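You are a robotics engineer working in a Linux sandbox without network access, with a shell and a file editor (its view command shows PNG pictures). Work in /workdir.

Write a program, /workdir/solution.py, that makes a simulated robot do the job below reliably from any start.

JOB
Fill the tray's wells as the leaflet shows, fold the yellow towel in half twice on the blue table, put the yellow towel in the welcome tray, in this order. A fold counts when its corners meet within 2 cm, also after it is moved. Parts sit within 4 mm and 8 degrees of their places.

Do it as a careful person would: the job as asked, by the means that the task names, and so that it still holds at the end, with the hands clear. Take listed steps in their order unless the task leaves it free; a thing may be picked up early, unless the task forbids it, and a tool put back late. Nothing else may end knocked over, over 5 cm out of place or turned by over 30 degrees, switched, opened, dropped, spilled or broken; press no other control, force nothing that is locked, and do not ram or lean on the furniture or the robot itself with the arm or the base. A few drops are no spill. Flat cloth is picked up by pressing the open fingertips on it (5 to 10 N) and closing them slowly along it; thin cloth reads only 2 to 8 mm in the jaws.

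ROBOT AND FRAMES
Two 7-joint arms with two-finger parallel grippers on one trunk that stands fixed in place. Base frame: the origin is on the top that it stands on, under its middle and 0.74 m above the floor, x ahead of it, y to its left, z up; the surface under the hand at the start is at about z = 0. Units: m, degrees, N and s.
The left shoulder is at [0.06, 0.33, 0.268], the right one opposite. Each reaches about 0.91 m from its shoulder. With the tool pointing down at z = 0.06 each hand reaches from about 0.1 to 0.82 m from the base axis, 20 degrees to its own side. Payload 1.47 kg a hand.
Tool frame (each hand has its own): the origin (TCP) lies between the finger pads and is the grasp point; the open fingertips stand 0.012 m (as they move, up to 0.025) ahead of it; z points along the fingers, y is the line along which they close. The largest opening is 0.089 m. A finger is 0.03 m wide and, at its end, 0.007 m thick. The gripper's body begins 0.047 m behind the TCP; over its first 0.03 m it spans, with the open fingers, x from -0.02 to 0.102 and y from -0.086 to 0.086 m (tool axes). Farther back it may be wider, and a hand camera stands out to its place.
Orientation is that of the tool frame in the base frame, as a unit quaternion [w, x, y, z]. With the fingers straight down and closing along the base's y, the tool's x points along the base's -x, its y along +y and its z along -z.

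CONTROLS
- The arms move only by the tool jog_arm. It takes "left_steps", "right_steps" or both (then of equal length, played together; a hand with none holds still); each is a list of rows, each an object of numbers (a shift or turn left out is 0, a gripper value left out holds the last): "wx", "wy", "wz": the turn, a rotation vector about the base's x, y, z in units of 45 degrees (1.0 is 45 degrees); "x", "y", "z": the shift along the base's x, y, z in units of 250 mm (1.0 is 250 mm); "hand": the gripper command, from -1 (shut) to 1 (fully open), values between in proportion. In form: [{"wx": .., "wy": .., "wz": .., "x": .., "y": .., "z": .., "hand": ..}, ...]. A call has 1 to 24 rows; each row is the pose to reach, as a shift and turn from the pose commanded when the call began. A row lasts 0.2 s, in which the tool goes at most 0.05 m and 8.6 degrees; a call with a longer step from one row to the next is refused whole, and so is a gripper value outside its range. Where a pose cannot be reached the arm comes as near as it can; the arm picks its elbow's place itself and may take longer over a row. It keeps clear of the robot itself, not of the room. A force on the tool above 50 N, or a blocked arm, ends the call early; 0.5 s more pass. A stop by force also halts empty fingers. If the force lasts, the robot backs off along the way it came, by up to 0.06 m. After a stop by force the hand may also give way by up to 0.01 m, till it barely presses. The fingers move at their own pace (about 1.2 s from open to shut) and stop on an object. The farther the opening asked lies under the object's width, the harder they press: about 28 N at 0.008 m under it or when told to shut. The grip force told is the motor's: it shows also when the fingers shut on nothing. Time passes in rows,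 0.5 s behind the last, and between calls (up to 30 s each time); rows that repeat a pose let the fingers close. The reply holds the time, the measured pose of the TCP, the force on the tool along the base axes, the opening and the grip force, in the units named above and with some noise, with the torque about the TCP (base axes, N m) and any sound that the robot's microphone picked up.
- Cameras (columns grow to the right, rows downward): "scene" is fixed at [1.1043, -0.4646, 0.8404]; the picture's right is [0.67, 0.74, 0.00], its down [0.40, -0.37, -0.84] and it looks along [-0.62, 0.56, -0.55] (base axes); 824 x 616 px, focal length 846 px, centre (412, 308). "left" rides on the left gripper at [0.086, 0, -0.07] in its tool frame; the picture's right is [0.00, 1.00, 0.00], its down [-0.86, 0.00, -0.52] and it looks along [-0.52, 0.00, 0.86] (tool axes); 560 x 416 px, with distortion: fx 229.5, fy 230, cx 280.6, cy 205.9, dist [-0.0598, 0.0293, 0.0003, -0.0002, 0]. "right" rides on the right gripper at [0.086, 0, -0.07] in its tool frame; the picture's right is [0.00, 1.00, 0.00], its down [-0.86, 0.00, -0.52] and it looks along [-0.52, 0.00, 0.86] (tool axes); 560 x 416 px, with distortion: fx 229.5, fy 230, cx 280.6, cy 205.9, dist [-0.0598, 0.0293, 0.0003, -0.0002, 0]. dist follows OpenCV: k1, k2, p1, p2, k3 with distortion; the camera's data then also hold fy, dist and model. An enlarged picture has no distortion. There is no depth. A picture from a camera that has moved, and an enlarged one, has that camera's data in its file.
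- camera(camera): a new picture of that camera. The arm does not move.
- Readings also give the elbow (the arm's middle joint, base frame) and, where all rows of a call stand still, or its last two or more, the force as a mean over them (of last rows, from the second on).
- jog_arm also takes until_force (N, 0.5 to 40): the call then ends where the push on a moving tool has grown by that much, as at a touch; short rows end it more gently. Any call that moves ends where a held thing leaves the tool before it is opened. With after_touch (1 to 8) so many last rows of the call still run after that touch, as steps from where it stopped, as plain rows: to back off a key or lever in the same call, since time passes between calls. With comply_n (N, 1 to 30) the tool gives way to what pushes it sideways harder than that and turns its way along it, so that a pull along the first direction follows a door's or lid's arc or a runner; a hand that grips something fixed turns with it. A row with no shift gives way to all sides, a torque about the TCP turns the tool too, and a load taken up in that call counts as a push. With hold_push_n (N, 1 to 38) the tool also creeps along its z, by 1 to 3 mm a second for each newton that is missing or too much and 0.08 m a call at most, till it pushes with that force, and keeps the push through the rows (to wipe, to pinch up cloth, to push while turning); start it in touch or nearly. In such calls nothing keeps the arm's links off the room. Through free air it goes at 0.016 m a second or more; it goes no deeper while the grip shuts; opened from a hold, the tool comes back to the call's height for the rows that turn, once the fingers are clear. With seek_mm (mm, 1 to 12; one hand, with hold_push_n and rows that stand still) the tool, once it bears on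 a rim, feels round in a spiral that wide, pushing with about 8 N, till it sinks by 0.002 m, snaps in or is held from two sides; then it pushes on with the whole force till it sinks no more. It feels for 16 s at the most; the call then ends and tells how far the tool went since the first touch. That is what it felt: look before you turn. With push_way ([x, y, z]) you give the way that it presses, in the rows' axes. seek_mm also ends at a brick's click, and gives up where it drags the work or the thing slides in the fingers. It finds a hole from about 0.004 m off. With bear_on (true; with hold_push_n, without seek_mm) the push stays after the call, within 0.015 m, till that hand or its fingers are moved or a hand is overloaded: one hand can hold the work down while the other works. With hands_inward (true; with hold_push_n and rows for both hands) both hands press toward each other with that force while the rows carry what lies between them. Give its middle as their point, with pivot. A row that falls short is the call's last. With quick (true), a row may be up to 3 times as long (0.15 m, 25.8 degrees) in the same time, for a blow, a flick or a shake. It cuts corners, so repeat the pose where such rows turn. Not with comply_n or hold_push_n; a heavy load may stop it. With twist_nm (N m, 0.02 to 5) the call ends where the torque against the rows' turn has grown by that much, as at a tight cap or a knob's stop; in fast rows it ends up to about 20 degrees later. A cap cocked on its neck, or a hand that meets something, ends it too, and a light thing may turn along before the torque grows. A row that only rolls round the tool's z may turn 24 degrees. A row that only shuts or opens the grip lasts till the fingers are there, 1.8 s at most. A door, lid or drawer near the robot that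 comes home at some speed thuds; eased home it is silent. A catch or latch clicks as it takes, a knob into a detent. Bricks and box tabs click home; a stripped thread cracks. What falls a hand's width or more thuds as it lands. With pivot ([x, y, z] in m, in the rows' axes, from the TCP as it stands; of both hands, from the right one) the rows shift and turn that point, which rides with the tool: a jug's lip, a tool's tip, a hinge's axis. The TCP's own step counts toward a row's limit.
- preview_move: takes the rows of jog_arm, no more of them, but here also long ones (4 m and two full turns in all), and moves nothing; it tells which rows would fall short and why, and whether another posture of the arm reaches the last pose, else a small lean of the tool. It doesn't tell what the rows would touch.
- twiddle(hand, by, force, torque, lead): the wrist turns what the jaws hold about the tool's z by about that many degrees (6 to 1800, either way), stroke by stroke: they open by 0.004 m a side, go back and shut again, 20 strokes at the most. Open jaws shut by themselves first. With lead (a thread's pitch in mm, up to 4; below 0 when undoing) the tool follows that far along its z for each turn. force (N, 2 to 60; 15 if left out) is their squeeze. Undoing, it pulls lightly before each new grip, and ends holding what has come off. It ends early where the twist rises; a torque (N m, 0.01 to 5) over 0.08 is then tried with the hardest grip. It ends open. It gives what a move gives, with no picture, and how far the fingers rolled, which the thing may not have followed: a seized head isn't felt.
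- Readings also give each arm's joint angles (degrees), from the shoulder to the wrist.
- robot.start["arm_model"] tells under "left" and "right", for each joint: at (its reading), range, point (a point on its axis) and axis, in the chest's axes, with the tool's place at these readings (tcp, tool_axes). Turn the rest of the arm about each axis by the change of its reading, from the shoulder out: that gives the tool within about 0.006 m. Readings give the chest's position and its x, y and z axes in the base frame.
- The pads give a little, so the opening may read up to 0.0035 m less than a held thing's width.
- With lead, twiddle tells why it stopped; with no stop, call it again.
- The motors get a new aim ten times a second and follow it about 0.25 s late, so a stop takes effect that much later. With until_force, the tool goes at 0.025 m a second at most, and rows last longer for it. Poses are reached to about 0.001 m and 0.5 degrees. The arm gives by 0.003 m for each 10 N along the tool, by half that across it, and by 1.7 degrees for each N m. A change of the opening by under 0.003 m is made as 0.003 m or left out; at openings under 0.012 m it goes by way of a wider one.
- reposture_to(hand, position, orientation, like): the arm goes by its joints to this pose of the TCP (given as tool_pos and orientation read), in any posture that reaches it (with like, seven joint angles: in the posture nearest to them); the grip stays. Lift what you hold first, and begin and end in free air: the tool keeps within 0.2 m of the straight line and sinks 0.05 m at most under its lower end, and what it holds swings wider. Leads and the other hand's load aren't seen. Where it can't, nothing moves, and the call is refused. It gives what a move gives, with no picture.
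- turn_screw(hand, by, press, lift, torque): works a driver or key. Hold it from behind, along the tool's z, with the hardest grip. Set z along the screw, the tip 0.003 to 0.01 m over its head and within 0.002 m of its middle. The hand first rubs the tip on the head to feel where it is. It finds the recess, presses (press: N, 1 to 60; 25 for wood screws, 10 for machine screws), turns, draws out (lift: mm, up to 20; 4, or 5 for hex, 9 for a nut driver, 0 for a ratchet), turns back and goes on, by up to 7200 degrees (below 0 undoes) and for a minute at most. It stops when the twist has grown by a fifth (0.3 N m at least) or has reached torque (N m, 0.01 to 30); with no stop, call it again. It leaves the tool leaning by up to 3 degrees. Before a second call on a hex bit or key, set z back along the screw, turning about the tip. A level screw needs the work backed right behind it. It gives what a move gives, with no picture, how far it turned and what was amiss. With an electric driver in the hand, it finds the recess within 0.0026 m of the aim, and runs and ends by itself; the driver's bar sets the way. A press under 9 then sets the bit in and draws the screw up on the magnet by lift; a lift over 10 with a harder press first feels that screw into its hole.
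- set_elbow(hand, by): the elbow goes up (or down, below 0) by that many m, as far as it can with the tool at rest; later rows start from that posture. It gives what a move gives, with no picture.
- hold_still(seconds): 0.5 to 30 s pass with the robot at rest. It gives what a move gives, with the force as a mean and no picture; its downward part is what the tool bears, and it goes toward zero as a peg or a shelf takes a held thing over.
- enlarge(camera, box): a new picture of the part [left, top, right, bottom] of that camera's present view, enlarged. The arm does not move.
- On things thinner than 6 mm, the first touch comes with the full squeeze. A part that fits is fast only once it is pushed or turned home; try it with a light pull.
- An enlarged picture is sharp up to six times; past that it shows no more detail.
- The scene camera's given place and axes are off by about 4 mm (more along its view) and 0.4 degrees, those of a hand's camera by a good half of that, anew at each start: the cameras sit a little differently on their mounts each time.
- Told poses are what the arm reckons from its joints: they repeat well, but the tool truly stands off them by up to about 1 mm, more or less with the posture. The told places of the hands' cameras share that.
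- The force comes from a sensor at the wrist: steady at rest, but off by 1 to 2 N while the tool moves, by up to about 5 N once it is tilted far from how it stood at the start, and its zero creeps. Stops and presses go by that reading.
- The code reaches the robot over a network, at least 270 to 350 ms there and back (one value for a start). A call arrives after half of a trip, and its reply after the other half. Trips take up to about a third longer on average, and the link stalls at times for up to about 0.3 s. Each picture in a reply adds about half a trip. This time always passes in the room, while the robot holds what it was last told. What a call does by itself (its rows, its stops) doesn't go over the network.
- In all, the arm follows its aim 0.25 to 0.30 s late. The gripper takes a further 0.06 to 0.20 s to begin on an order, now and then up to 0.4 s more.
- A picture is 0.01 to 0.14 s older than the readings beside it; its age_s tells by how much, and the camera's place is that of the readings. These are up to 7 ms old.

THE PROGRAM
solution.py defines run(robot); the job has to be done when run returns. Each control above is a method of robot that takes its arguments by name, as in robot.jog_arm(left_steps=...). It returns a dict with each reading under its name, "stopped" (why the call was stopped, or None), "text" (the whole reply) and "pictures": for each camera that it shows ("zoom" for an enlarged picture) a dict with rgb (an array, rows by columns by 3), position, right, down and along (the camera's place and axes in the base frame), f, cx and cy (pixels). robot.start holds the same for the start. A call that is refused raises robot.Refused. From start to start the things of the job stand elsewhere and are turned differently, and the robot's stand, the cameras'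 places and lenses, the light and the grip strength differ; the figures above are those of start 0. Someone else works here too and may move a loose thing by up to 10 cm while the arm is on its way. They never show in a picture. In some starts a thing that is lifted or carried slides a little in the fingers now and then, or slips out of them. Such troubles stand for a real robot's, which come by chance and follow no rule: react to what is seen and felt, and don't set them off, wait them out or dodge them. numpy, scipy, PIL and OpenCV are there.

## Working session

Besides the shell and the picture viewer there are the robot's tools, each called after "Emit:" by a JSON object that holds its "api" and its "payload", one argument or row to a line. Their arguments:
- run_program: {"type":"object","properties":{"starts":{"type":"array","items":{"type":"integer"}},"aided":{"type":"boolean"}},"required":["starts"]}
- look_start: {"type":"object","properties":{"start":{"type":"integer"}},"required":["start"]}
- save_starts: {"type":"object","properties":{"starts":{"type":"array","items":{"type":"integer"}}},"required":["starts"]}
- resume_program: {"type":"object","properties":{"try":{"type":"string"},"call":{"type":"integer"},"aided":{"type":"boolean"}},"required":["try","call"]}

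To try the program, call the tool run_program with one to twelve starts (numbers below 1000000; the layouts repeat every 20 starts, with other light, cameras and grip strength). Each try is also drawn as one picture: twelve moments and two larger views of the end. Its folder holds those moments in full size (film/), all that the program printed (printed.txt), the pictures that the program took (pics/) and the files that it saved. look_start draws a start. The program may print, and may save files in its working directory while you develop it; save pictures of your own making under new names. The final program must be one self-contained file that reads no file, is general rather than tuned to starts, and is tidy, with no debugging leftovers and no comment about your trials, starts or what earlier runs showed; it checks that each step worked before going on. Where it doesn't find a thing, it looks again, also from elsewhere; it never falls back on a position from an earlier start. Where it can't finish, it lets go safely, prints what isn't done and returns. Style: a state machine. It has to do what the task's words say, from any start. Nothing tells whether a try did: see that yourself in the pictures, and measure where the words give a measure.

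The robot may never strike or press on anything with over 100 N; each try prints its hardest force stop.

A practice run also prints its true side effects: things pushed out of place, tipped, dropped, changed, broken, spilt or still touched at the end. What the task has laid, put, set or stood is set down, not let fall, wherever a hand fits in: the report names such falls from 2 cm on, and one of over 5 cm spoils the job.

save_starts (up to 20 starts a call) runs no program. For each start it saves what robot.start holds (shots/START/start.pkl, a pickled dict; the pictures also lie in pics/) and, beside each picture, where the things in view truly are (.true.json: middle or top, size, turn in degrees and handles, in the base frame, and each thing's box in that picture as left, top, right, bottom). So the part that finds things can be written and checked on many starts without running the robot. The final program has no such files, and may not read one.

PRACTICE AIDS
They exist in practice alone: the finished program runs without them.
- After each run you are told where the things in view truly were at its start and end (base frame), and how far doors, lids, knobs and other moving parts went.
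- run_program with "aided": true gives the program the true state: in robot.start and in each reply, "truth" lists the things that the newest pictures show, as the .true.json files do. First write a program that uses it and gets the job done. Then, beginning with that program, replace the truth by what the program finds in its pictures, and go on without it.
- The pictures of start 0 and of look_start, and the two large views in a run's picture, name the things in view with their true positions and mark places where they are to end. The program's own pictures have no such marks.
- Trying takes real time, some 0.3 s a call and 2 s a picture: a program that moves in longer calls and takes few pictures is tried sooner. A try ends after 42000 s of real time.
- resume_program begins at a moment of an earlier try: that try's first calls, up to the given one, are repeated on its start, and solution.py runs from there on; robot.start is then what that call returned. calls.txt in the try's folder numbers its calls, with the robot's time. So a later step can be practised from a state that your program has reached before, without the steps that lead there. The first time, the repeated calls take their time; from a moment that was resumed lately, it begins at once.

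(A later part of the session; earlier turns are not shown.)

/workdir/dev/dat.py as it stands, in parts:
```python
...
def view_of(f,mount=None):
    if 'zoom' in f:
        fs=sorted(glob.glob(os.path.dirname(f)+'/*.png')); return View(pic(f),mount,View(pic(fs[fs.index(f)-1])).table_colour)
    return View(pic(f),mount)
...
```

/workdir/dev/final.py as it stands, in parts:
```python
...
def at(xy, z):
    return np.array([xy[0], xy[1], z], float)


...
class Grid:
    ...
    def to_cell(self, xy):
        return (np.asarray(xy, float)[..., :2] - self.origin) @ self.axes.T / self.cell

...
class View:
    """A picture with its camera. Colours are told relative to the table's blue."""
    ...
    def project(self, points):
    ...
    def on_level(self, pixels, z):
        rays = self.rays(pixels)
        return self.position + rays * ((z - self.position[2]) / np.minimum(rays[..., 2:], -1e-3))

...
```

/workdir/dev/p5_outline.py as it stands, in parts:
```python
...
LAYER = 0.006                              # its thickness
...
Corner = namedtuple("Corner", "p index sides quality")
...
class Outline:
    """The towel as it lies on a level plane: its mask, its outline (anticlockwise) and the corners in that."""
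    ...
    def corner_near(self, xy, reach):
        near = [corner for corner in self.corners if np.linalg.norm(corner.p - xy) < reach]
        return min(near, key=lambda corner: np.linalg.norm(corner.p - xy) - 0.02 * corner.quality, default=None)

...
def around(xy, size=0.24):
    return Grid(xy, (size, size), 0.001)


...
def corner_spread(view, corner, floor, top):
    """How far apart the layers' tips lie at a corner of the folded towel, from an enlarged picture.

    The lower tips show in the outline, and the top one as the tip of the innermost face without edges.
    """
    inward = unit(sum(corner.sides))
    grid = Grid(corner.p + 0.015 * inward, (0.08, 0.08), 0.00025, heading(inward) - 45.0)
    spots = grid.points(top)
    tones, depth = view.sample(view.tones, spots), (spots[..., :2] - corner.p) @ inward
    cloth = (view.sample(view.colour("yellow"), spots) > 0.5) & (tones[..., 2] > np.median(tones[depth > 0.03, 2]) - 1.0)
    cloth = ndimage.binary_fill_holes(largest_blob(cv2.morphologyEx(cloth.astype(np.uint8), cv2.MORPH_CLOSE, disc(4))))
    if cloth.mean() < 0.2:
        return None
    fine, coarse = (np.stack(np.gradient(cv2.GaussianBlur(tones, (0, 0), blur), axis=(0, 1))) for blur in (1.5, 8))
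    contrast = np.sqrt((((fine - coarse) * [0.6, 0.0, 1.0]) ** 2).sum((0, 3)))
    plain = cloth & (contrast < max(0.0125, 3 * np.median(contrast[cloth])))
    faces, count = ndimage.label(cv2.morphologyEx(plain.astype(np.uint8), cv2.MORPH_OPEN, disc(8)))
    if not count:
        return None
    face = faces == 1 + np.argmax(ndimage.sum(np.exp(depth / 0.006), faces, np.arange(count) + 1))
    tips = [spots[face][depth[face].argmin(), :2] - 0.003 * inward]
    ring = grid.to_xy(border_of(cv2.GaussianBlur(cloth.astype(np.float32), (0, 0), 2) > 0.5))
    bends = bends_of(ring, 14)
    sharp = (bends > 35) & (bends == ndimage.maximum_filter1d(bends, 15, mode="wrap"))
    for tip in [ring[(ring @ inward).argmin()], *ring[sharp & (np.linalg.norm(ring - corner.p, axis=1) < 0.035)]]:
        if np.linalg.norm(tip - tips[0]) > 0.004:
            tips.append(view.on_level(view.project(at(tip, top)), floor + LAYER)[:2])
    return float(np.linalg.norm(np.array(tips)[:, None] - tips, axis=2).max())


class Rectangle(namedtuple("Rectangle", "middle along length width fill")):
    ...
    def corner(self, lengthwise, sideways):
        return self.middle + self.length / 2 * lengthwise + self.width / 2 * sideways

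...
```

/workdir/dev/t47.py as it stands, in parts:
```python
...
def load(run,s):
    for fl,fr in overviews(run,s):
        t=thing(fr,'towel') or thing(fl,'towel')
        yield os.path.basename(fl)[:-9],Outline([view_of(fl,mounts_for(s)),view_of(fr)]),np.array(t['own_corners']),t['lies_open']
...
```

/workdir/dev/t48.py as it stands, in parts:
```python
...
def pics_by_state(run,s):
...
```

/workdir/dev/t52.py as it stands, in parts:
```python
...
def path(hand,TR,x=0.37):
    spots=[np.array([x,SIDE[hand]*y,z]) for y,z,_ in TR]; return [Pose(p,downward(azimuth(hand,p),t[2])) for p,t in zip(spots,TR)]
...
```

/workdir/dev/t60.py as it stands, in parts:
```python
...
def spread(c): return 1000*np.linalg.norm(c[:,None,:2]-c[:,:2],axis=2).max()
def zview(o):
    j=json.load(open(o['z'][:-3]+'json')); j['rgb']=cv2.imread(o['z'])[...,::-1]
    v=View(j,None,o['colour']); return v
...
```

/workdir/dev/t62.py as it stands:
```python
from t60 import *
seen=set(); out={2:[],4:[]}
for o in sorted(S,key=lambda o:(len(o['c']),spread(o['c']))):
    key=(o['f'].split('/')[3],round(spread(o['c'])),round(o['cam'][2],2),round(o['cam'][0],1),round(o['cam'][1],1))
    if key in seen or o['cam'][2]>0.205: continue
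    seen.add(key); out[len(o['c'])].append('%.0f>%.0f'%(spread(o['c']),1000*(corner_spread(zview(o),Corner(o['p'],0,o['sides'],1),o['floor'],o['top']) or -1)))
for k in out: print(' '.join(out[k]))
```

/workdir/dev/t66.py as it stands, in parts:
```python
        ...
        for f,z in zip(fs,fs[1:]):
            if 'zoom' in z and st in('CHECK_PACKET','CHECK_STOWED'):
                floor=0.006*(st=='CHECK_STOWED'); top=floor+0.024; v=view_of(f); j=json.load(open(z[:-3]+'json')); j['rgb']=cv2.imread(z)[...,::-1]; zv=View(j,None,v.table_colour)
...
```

```bash
cd /workdir/dev; cat p2_view.py; cat t60.py t48.py; cat build.py
```

```text
from p1_motion import *
#<
# ----------------------------------------------------------------------------
# Pictures
# ----------------------------------------------------------------------------

CAMERA_IN_TOOL = np.array([0.086, 0.0, -0.07])


class Grid:
    """A raster on a level plane: columns along u, rows along v (u turned left)."""

    def __init__(self, middle, size, cell, angle=0.0):
        self.cell = cell
        self.axes = np.array([direction(angle), direction(angle + 90.0)])
        self.shape = (int(size[1] / cell) + 1, int(size[0] / cell) + 1)
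        self.origin = np.asarray(middle, float)[:2] - (np.array(self.shape[::-1]) - 1) * cell / 2 @ self.axes

    def to_xy(self, cells):
        return self.origin + np.asarray(cells, float) * self.cell @ self.axes

    def to_cell(self, xy):
        return (np.asarray(xy, float)[..., :2] - self.origin) @ self.axes.T / self.cell

    def points(self, z):
        xy = self.to_xy(np.stack(np.meshgrid(np.arange(self.shape[1]), np.arange(self.shape[0])), -1))
        return np.dstack([xy, np.full(self.shape, z)])

    def read(self, raster, xy):
        cells = self.to_cell(xy)
        return ndimage.map_coordinates(raster.astype(np.float32), [cells[..., 1], cells[..., 0]], order=1)


class View:
    """A picture with its camera. Colours are told relative to the table's blue."""

    def __init__(self, picture, mount=None, usual_table_colour=(108.0, 131.0, 151.0)):
        self.told_position = np.array(picture["position"], float)
        told = np.array([picture["right"], picture["down"], picture["along"]], float)
        self.told_axes = Rotation.from_matrix(told).as_matrix()
        self.focal = np.array([picture["f"], picture.get("fy", picture["f"])])
        self.centre = np.array([picture["cx"], picture["cy"]])
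        self.dist = picture.get("dist")
        self.remount(np.zeros(6) if mount is None else mount)
        self.rgb = cv2.GaussianBlur(picture["rgb"].astype(np.float32), (0, 0), 0.7) + 4.0
        self.size = np.array(self.rgb.shape[1::-1])
        self.table_colour = self.find_table_colour(usual_table_colour)
        self.shades = (self.rgb / self.table_colour.mean()).astype(np.float32)
        red, green, blue = np.moveaxis(np.log(self.rgb / self.table_colour), 2, 0)
        # warmth, greenness and lightness; all three are 0 on the table
        self.tones = np.dstack([red - blue, green - (red + blue) / 2, (red + green + blue) / 3]).astype(np.float32)
        self.likeness = {}

    def colour(self, *names):
        """For each pixel, how well it fits any of these colours."""
        if names not in self.likeness:
            self.likeness[names] = np.max([COLOURS[name](*np.moveaxis(self.tones, 2, 0)) for name in names], 0)
        return self.likeness[names]

    def remount(self, mount):
        """Corrects the told camera place by a shift (m) and a turn (degrees) in its own axes."""
        self.position = self.told_position + mount[:3] @ self.told_axes
        self.axes = turn(mount[3:]) @ self.told_axes

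    def find_table_colour(self, usual):
        spots = Grid((0.25, 0.25), (0.5, 1.2), 0.008).points(0.0).reshape(-1, 3)
        colours = self.sample(self.rgb, spots[self.sees(spots)])
        colours = colours[(colours[:, 2] > 1.1 * colours[:, 0]) & (colours[:, 2] > 50)]
        return np.median(colours, 0) if len(colours) > 20 else np.array(usual)

    def project(self, points):
        local = (np.asarray(points, float) - self.position) @ self.axes.T
        plane = local[..., :2] / np.maximum(local[..., 2:], 1e-3)
        if self.dist is not None:
            k1, k2, p1, p2, k3 = self.dist
            x, y = plane[..., 0], plane[..., 1]
            r = np.minimum(x * x + y * y, 4.0)
            plane = np.stack([x * k + 2 * p1 * x * y + p2 * (r + 2 * x * x),
                              y * k + p1 * (r + 2 * y * y) + 2 * p2 * x * y], -1)
        return plane * self.focal + self.centre - 0.5

    def rays(self, pixels):
        plane = (np.asarray(pixels, float) + 0.5 - self.centre) / self.focal
        if self.dist is not None:
            plane = cv2.undistortPoints(plane.reshape(-1, 1, 2), np.eye(3), np.array(self.dist, float)).reshape(plane.shape)
        return np.concatenate([plane, np.ones(plane.shape[:-1] + (1,))], -1) @ self.axes

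    def on_level(self, pixels, z):
        rays = self.rays(pixels)
        return self.position + rays * ((z - self.position[2]) / np.minimum(rays[..., 2:], -1e-3))

    def sees(self, points, border=2):
        pixels = self.project(points)
        ahead = (np.asarray(points) - self.position) @ self.axes[2] > 0.02
        return ahead & np.all((pixels >= border) & (pixels <= self.size - 1 - border), -1)

    @staticmethod
    def read(image, pixels):
        flat = np.clip(pixels, -1e4, 1e4).astype(np.float32).reshape(-1, 2)
        padded = np.zeros((-(-max(len(flat), 1) // 1024) * 1024, 2), np.float32)
        padded[:len(flat)] = flat
        values = cv2.remap(image, padded.reshape(-1, 1024, 2), None, cv2.INTER_LINEAR, borderMode=cv2.BORDER_REPLICATE)
        return values.reshape(len(padded), -1)[:len(flat)].reshape(pixels.shape[:-1] + image.shape[2:])

    def sample(self, image, points):
        return self.read(image, self.project(points))


def ramp(values, zero, one):
    return np.clip((values - zero) / (one - zero), 0.0, 1.0)


def band(values, low, high, soft):
    return ramp(values, low - soft, low) * ramp(values, high + soft, high)


# How well a pixel's warmth w, greenness g and lightness l fit each colour, from 0 to 1.
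COLOURS = {
    "table": lambda w, g, l: band(w, -0.2, 0.14, 0.06) * band(g, -0.05, 0.05, 0.03),
    "blue": lambda w, g, l: ramp(w, 0.3, 0.2) * band(g - 0.3 * np.minimum(w, 0) + 0.05 * np.maximum(l, 0), 0.052, 0.2, 0.025),
    "hollow": lambda w, g, l: COLOURS["blue"](w, g, l) * ramp(l, 0.2, -0.1),
    "green": lambda w, g, l: ramp(g, 0.18, 0.27) * ramp(w, 0.75, 0.6),
    "orange": lambda w, g, l: ramp(w, 1.15, 1.35) * ramp(g, 0.18, 0.11),
    "pink": lambda w, g, l: ramp(g, -0.075, -0.115) * band(w, 0.38, 0.68, 0.12),
    "brown": lambda w, g, l: ramp(g, 0.0, -0.04) * band(w, 0.85, 1.3, 0.2) * ramp(l, 0.2, 0.0),
    "label": lambda w, g, l: band(g, -0.07, 0.03, 0.04) * band(w, 0.33, 0.6, 0.12),
    "white": lambda w, g, l: COLOURS["label"](w, g, l) * ramp(l, -0.5, 0.0),
    "oak": lambda w, g, l: band(w, 0.75, 1.6, 0.15) * band(g, -0.01, 0.11, 0.04),
    "yellow": lambda w, g, l: ramp(w, 0.6, 0.8) * ramp(g - 0.07 * w, 0.04, 0.08),
    "stripe": lambda w, g, l: band(w, 0.27, 0.7, 0.08) * band(g, -0.06, 0.2, 0.03) * ramp(l, -0.45, -0.25),
    "black": lambda w, g, l: ramp(l, -0.8, -1.0) * band(w, 0.1, 0.7, 0.1),
}


def disc(radius):
    return cv2.getStructuringElement(cv2.MORPH_ELLIPSE, (2 * int(radius) + 1,) * 2)


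def largest_blob(mask):
    count, labels, stats, _ = cv2.connectedComponentsWithStats(mask.astype(np.uint8))
    if count < 2:
        return np.zeros(mask.shape, bool)
    return labels == 1 + np.argmax(stats[1:, cv2.CC_STAT_AREA])
from t48 import *
import pickle
S=pickle.load(open('corners.pkl','rb'))
def spread(c): return 1000*np.linalg.norm(c[:,None,:2]-c[:,:2],axis=2).max()
def zview(o):
    j=json.load(open(o['z'][:-3]+'json')); j['rgb']=cv2.imread(o['z'])[...,::-1]
    v=View(j,None,o['colour']); return v
if __name__=='__main__':
    n=int(sys.argv[1]); sel=[o for o in S if len(o['c'])==n]
    sel.sort(key=lambda o:spread(o['c']))
    print([ (round(spread(o['c'])),round(o['cam'][2],2)) for o in sel])
    if len(sys.argv)>2: sel=[o for o in sel if eval(sys.argv[2],dict(o=o,spread=spread))]
    sel=[sel[k] for k in np.unique(np.linspace(0,len(sel)-1,20).round().astype(int))]
    ims=[]
    for o in sel:
        v=zview(o); u,w=o['sides']; mid=o['p']+0.02*(u+w)
        g=Grid(mid,(0.084,0.084),0.00025,heading(u)); im=v.sample(v.rgb,g.points(o['top']))[...,::-1].clip(0,255).astype(np.uint8).copy()
        for c in o['c']:
            r=c-v.position; q=v.position+r*(o['top']-v.position[2])/r[2]
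            cv2.circle(im,tuple(g.to_cell(q).round().astype(int).tolist()),3,(0,0,255),-1)
        cv2.putText(im,'%s %.0f z%.2f'%(o['f'].split('/')[3][:3]+'/'+o['f'].split('start')[1][:2],spread(o['c']),o['cam'][2]),(5,20),0,0.6,(255,0,0),2)
        ims.append(im)
    while len(ims)%5: ims.append(ims[0]*0)
    cv2.imwrite('/workdir/view/a.jpg',np.vstack([np.hstack(ims[k:k+5]) for k in range(0,len(ims),5)]))
from t44 import *
from t31 import tray_of
def pics_by_state(run,s):
    d=f'/workdir/runs/{run}_start{s}'; fs=sorted([f for f in glob.glob(d+'/pics/*.png') if not os.path.basename(f).startswith('000')],key=lambda f:int(os.path.basename(f).split('_')[0])); k=-1; out=[]
    for l in open(d+'/log.txt'):
        w=l.split()
        if w[0]=='#': out.append((w[1],[]))
        if len(w)>2 and w[2] in('camera','enlarge') and 'REFUSED' not in l:
            k+=1
            if out and k<len(fs): out[-1][1].append(fs[k])
    return out
if __name__=='__main__':
  ims=[]
  for s in eval(sys.argv[2]):
    for st,fs in pics_by_state(sys.argv[1],s):
        if st=='FIRST_FOLD' and len(fs)>=4:
            fl,fr=fs[-2:]; C=np.array(thing(fr,'towel')['own_corners']); lo=C[np.argsort(C[:,2])[:2]]; lo=lo[np.argsort(-lo[:,1])]
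            o=Outline([view_of(fl,mounts_for(s)),view_of(fr)],Grid((0.45,lo[:,1].mean()),(0.18,0.66),0.001),0.003)
            L,R=o.corner_near(lo[0,:2],0.07),o.corner_near(lo[1,:2],0.07); P=o.points[o.between(R,L)][4:-4]
            res=P[:,0]-np.polyval(np.polyfit(P[:,1],P[:,0],2),P[:,1])
            print(s,(lo*1000).round().astype(int).tolist(),(L.p*1000).round(),(R.p*1000).round(),round(L.quality,2),round(R.quality,2),'res %.1f'%(1000*np.abs(res).max()),'bend %.0f'%np.abs(o.bends[o.between(R,L)][12:-12]).max(),o.real[o.between(R,L)].mean().round(2), 'contrast',np.percentile(o.grid.read(o.contrast,P[10:-10,None]-np.array([[d,0] for d in np.arange(0.012,0.06,0.004)])),[50,95]).round(1))
import re,ast
DOC='''"""Fills the welcome tray's wells, folds the yellow towel in half twice and lays it into the tray.

The job is a state machine (State, Job). Every state looks with the hands' cameras, acts, checks the outcome and
names the next state; a Setback leads to RECOVER, and from there to a new look.

The parts are found by their shapes and colours, carried one by one, aimed at their wells by a picture of both and
lowered till they touch. The heaped towel is drawn out and hung out till a long hem lies flat, and is folded along its
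length with both hands. One end is then turned over on to the other. The packet is slid over the table's edge, taken
by its faces and laid into the tray. A fold whose corners lie too far apart is made anew.
"""

'''
parts=[open('p1_motion.py').read()]+[open(f+'.py').read().split('#<\n',1)[1] for f in 'p2_view p3_things p3b_fit p3c_find p4_plan p5_outline p6_parts p7_towel'.split()]
src=DOC+'\n\n\n'.join(p.strip('\n') for p in parts)+'\n'
open('/workdir/solution.py','w').write(src); open('/workdir/dev/final.py','w').write(src)
tree=ast.parse(src); names=set()
for n in ast.walk(tree):
    if isinstance(n,(ast.FunctionDef,ast.ClassDef)): names.add(n.name)
for n in tree.body:
    if isinstance(n,ast.Assign):
        for t in n.targets:
            names|={x.id for x in ast.walk(t) if isinstance(x,ast.Name)}
print('lines',src.count('\n'),'unused',[n for n in names if len(re.findall(r'\b'+n+r'\b',src))<2],'longest',max(map(len,src.split('\n'))))
top=[n.name for n in tree.body if isinstance(n,(ast.FunctionDef,ast.ClassDef))]; print('dups',{n for n in top if top.count(n)>1})
import sys
if 'spy' in sys.argv:
    open('/workdir/solution.py','a').write('''

class Logged:
    def __init__(self, robot):
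        import time
        self.robot, self.start, self.Refused, self.file, self.n, self.clock = robot, robot.start, robot.Refused, open("log.txt", "w"), 0, time.time
        self.t0 = self.clock()

    def __getattr__(self, name):
        def call(**k):
            self.n += 1
            d = {a: (len(v) if a.endswith("steps") else v) for a, v in k.items() if a not in ("like", "orientation", "position")}
            try:
                r = getattr(self.robot, name)(**k)
            except self.Refused as e:
                print(self.n, "t", name, d, "REFUSED", e, file=self.file, flush=True)
                raise
            x = "".join(f" |{h[0]} {r[h + '_tool_pos']} o={r[h + '_opening']} F={r[h + '_ft_force']}" for h in HANDS
                        if "left_tool_pos" in r and (h + "_steps" in k or k.get("hand") == h))
            ex = [l[:150] for l in r["text"].split("\\n") if any(w in l for w in ["sound", "heard", "short", "stopped"])]
            print(self.n, f"t={r.get('t', 0):.0f}/{self.clock() - self.t0:.0f}", name, d, x, *ex, file=self.file, flush=True)
            return r
        return call


def run(robot):
    logged = Logged(robot)
    job = Job(logged, robot.start)
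    step = job.step

    def logged_step(state):
        print("#", state.name, logged.n, file=logged.file, flush=True)
        if logged.clock() - logged.t0 > 9000:
            raise GiveUp("the time is up")
        return step(state)
    job.step = logged_step
    job.run()
''')
```

```bash
cd /workdir/dev; python3 t66.py 056; python3 t62.py
```

```text
4>4 4>4 4>2 4>5 5>4 5>5 6>5 6>6 6>5 7>6 7>6 7>-1000 7>7 8>6 8>7 8>8 8>-1000 9>6 9>7 9>9 9>9 9>10 9>7 9>9 10>10 10>10 10>10 10>11 10>10 10>10 11>10 11>11 11>11 11>11 11>12 12>12 12>11 12>13 13>13 14>15 14>14 14>14 14>14 14>13 15>14 16>16 17>16 18>16 18>16 21>21 25>11 31>31 36>21
7>6 7>9 8>9 8>8 8>9 8>10 8>9 8>8 9>8 9>10 9>8 9>10 9>11 9>11 9>11 9>9 9>9 10>9 10>11 10>11 10>12 10>11 10>6 10>6 10>12 10>10 11>11 11>11 11>11 11>14 12>11 13>13 13>13 13>14 13>11 13>12 14>16 16>16 18>15 18>20 19>19 19>21 19>18 19>20 20>20 20>24 20>13 20>15 22>22 24>23 24>24 25>26 25>24 26>27 26>9 30>30 30>30 31>30 31>31 31>32 31>28 37>36 51>48
```

View /workdir/view/a.jpg

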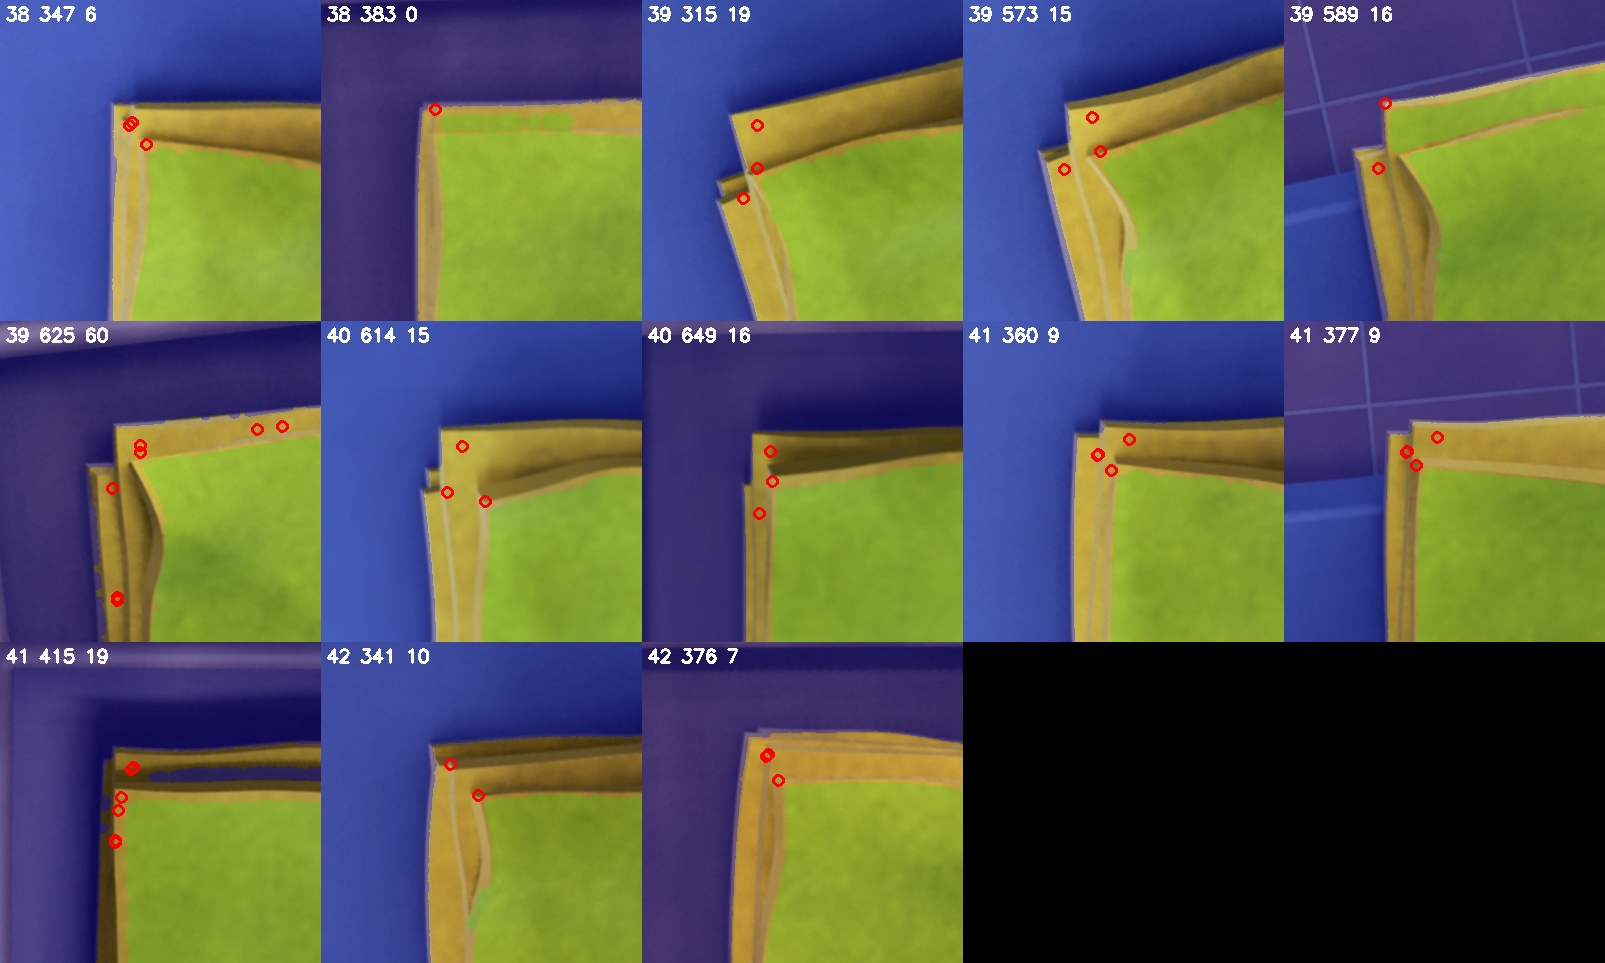

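```bash
cd /workdir/dev; cat > t67.py <<'EOF'
from t60 import *
import p5_outline, inspect
src=inspect.getsource(p5_outline.corner_spread).replace("    return float(np.linalg.norm(np.array(tips)","""    g=fine*[0.6,1.5,1.0]
    T=ndimage.gaussian_filter(np.einsum('iyxc,jyxc->yxij',g,g),(5,5,0,0))
    E=np.sqrt(np.maximum(np.linalg.eigvalsh(T),0))
    for tip in ring[sharp & (np.linalg.norm(ring - corner.p, axis=1) < 0.035)]:
        c=grid.to_cell(tip).round().astype(int); w=E[max(0,c[1]-3):c[1]+4,max(0,c[0]-3):c[0]+4].reshape(-1,2); e=w[w[:,0].argmax()]
        OUT.append((tip,view.on_level(view.project(at(tip, top)), floor + LAYER)[:2],e[0],e[1]))
    return float(np.linalg.norm(np.array(tips)""")
OUT=[]; exec(src)
rows=[]
seen=set()
for o in S:
    key=(o['f'].split('/')[3],round(spread(o['c'])),round(o['cam'][2],2),round(o['cam'][0],1),round(o['cam'][1],1))
    if key in seen or o['cam'][2]>0.205: continue
    seen.add(key); OUT.clear(); v=zview(o); corner_spread(v,Corner(o['p'],0,o['sides'],1),o['floor'],o['top'])
    for tip,low,e0,e1 in OUT:
        q=np.array([v.on_level(v.project(c),o['top'])[:2] for c in o['c']]); d=1000*np.linalg.norm(q-tip,axis=1).min()
        rows.append((d,e0,e1))
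rows=np.array(rows)
for lo,hi in((0,3),(3,6),(6,10),(10,99)):
    r=rows[(rows[:,0]>=lo)&(rows[:,0]<hi)]
    print(lo,hi,len(r),'e0',np.percentile(r[:,1],[0,5,25,50,100]).round(3) if len(r) else '', 'ratio',np.percentile(r[:,1]/r[:,2],[0,5,25,50,100]).round(2) if len(r) else '')
for d in sorted(glob.glob(f'/workdir/runs/056*')):
    run,s=d.split('/')[-1].split('_start')
    for st,fs in pics_by_state(run,s):
        for f,z in zip(fs,fs[1:]):
            if 'zoom' in z and st in('CHECK_PACKET','CHECK_STOWED'):
                floor=0.006*(st=='CHECK_STOWED'); top=floor+0.024; v=view_of(f); j=json.load(open(z[:-3]+'json')); j['rgb']=cv2.imread(z)[...,::-1]; zv=View(j,None,v.table_colour)
                spot=zv.on_level(zv.size/2,top)[:2]; k=Outline([v],around(spot),(floor+top)/2).corner_near(spot,0.035)
                OUT.clear(); e=corner_spread(zv,k,floor,top); print(s,os.path.basename(z)[:3],round(e*1000),[(round(1000*np.linalg.norm(t-k.p)),round(e0,3),round(e0/e1,2)) for t,_,e0,e1 in OUT])
EOF
python3 t67.py
```

```text
0 3 161 e0 [0.05  0.06  0.07  0.076 0.105] ratio [0.47 0.7  0.81 0.87 0.99]
3 6 40 e0 [0.041 0.049 0.067 0.076 0.112] ratio [0.41 0.62 0.77 0.84 0.99]
6 10 0 e0  ratio 
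10 99 1 e0 [0.089 0.089 0.089 0.089 0.089] ratio [0.83 0.83 0.83 0.83 0.83]
38 347 6 [(3, np.float64(0.074), np.float64(0.96))]
38 383 0 [(4, np.float64(0.042), np.float64(0.6))]
39 315 19 [(18, np.float64(0.078), np.float64(0.91)), (7, np.float64(0.082), np.float64(0.93))]
39 573 15 [(13, np.float64(0.07), np.float64(0.83)), (5, np.float64(0.075), np.float64(0.97))]
39 589 16 [(14, np.float64(0.062), np.float64(0.96)), (5, np.float64(0.056), np.float64(0.89))]
39 625 60 [(33, np.float64(0.008), np.float64(0.1)), (33, np.float64(0.009), np.float64(0.11)), (33, np.float64(0.009), np.float64(0.11)), (32, np.float64(0.009), np.float64(0.11)), (10, np.float64(0.063), np.float64(0.74)), (3, np.float64(0.082), np.float64(0.94)), (26, np.float64(0.009), np.float64(0.08)), (32, np.float64(0.008), np.float64(0.08))]
40 614 15 [(8, np.float64(0.087), np.float64(0.91)), (3, np.float64(0.074), np.float64(0.96))]
40 649 16 [(13, np.float64(0.075), np.float64(0.78)), (2, np.float64(0.07), np.float64(0.87))]
41 360 9 [(1, np.float64(0.074), np.float64(0.92)), (8, np.float64(0.09), np.float64(0.92))]
41 377 9 [(3, np.float64(0.052), np.float64(0.86)), (6, np.float64(0.048), np.float64(0.81))]
41 415 19 [(15, np.float64(0.014), np.float64(0.1)), (14, np.float64(0.014), np.float64(0.1)), (8, np.float64(0.022), np.float64(0.16)), (3, np.float64(0.108), np.float64(0.85))]
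42 341 10 [(3, np.float64(0.075), np.float64(0.92))]
42 376 7 [(6, np.float64(0.06), np.float64(0.79))]
```

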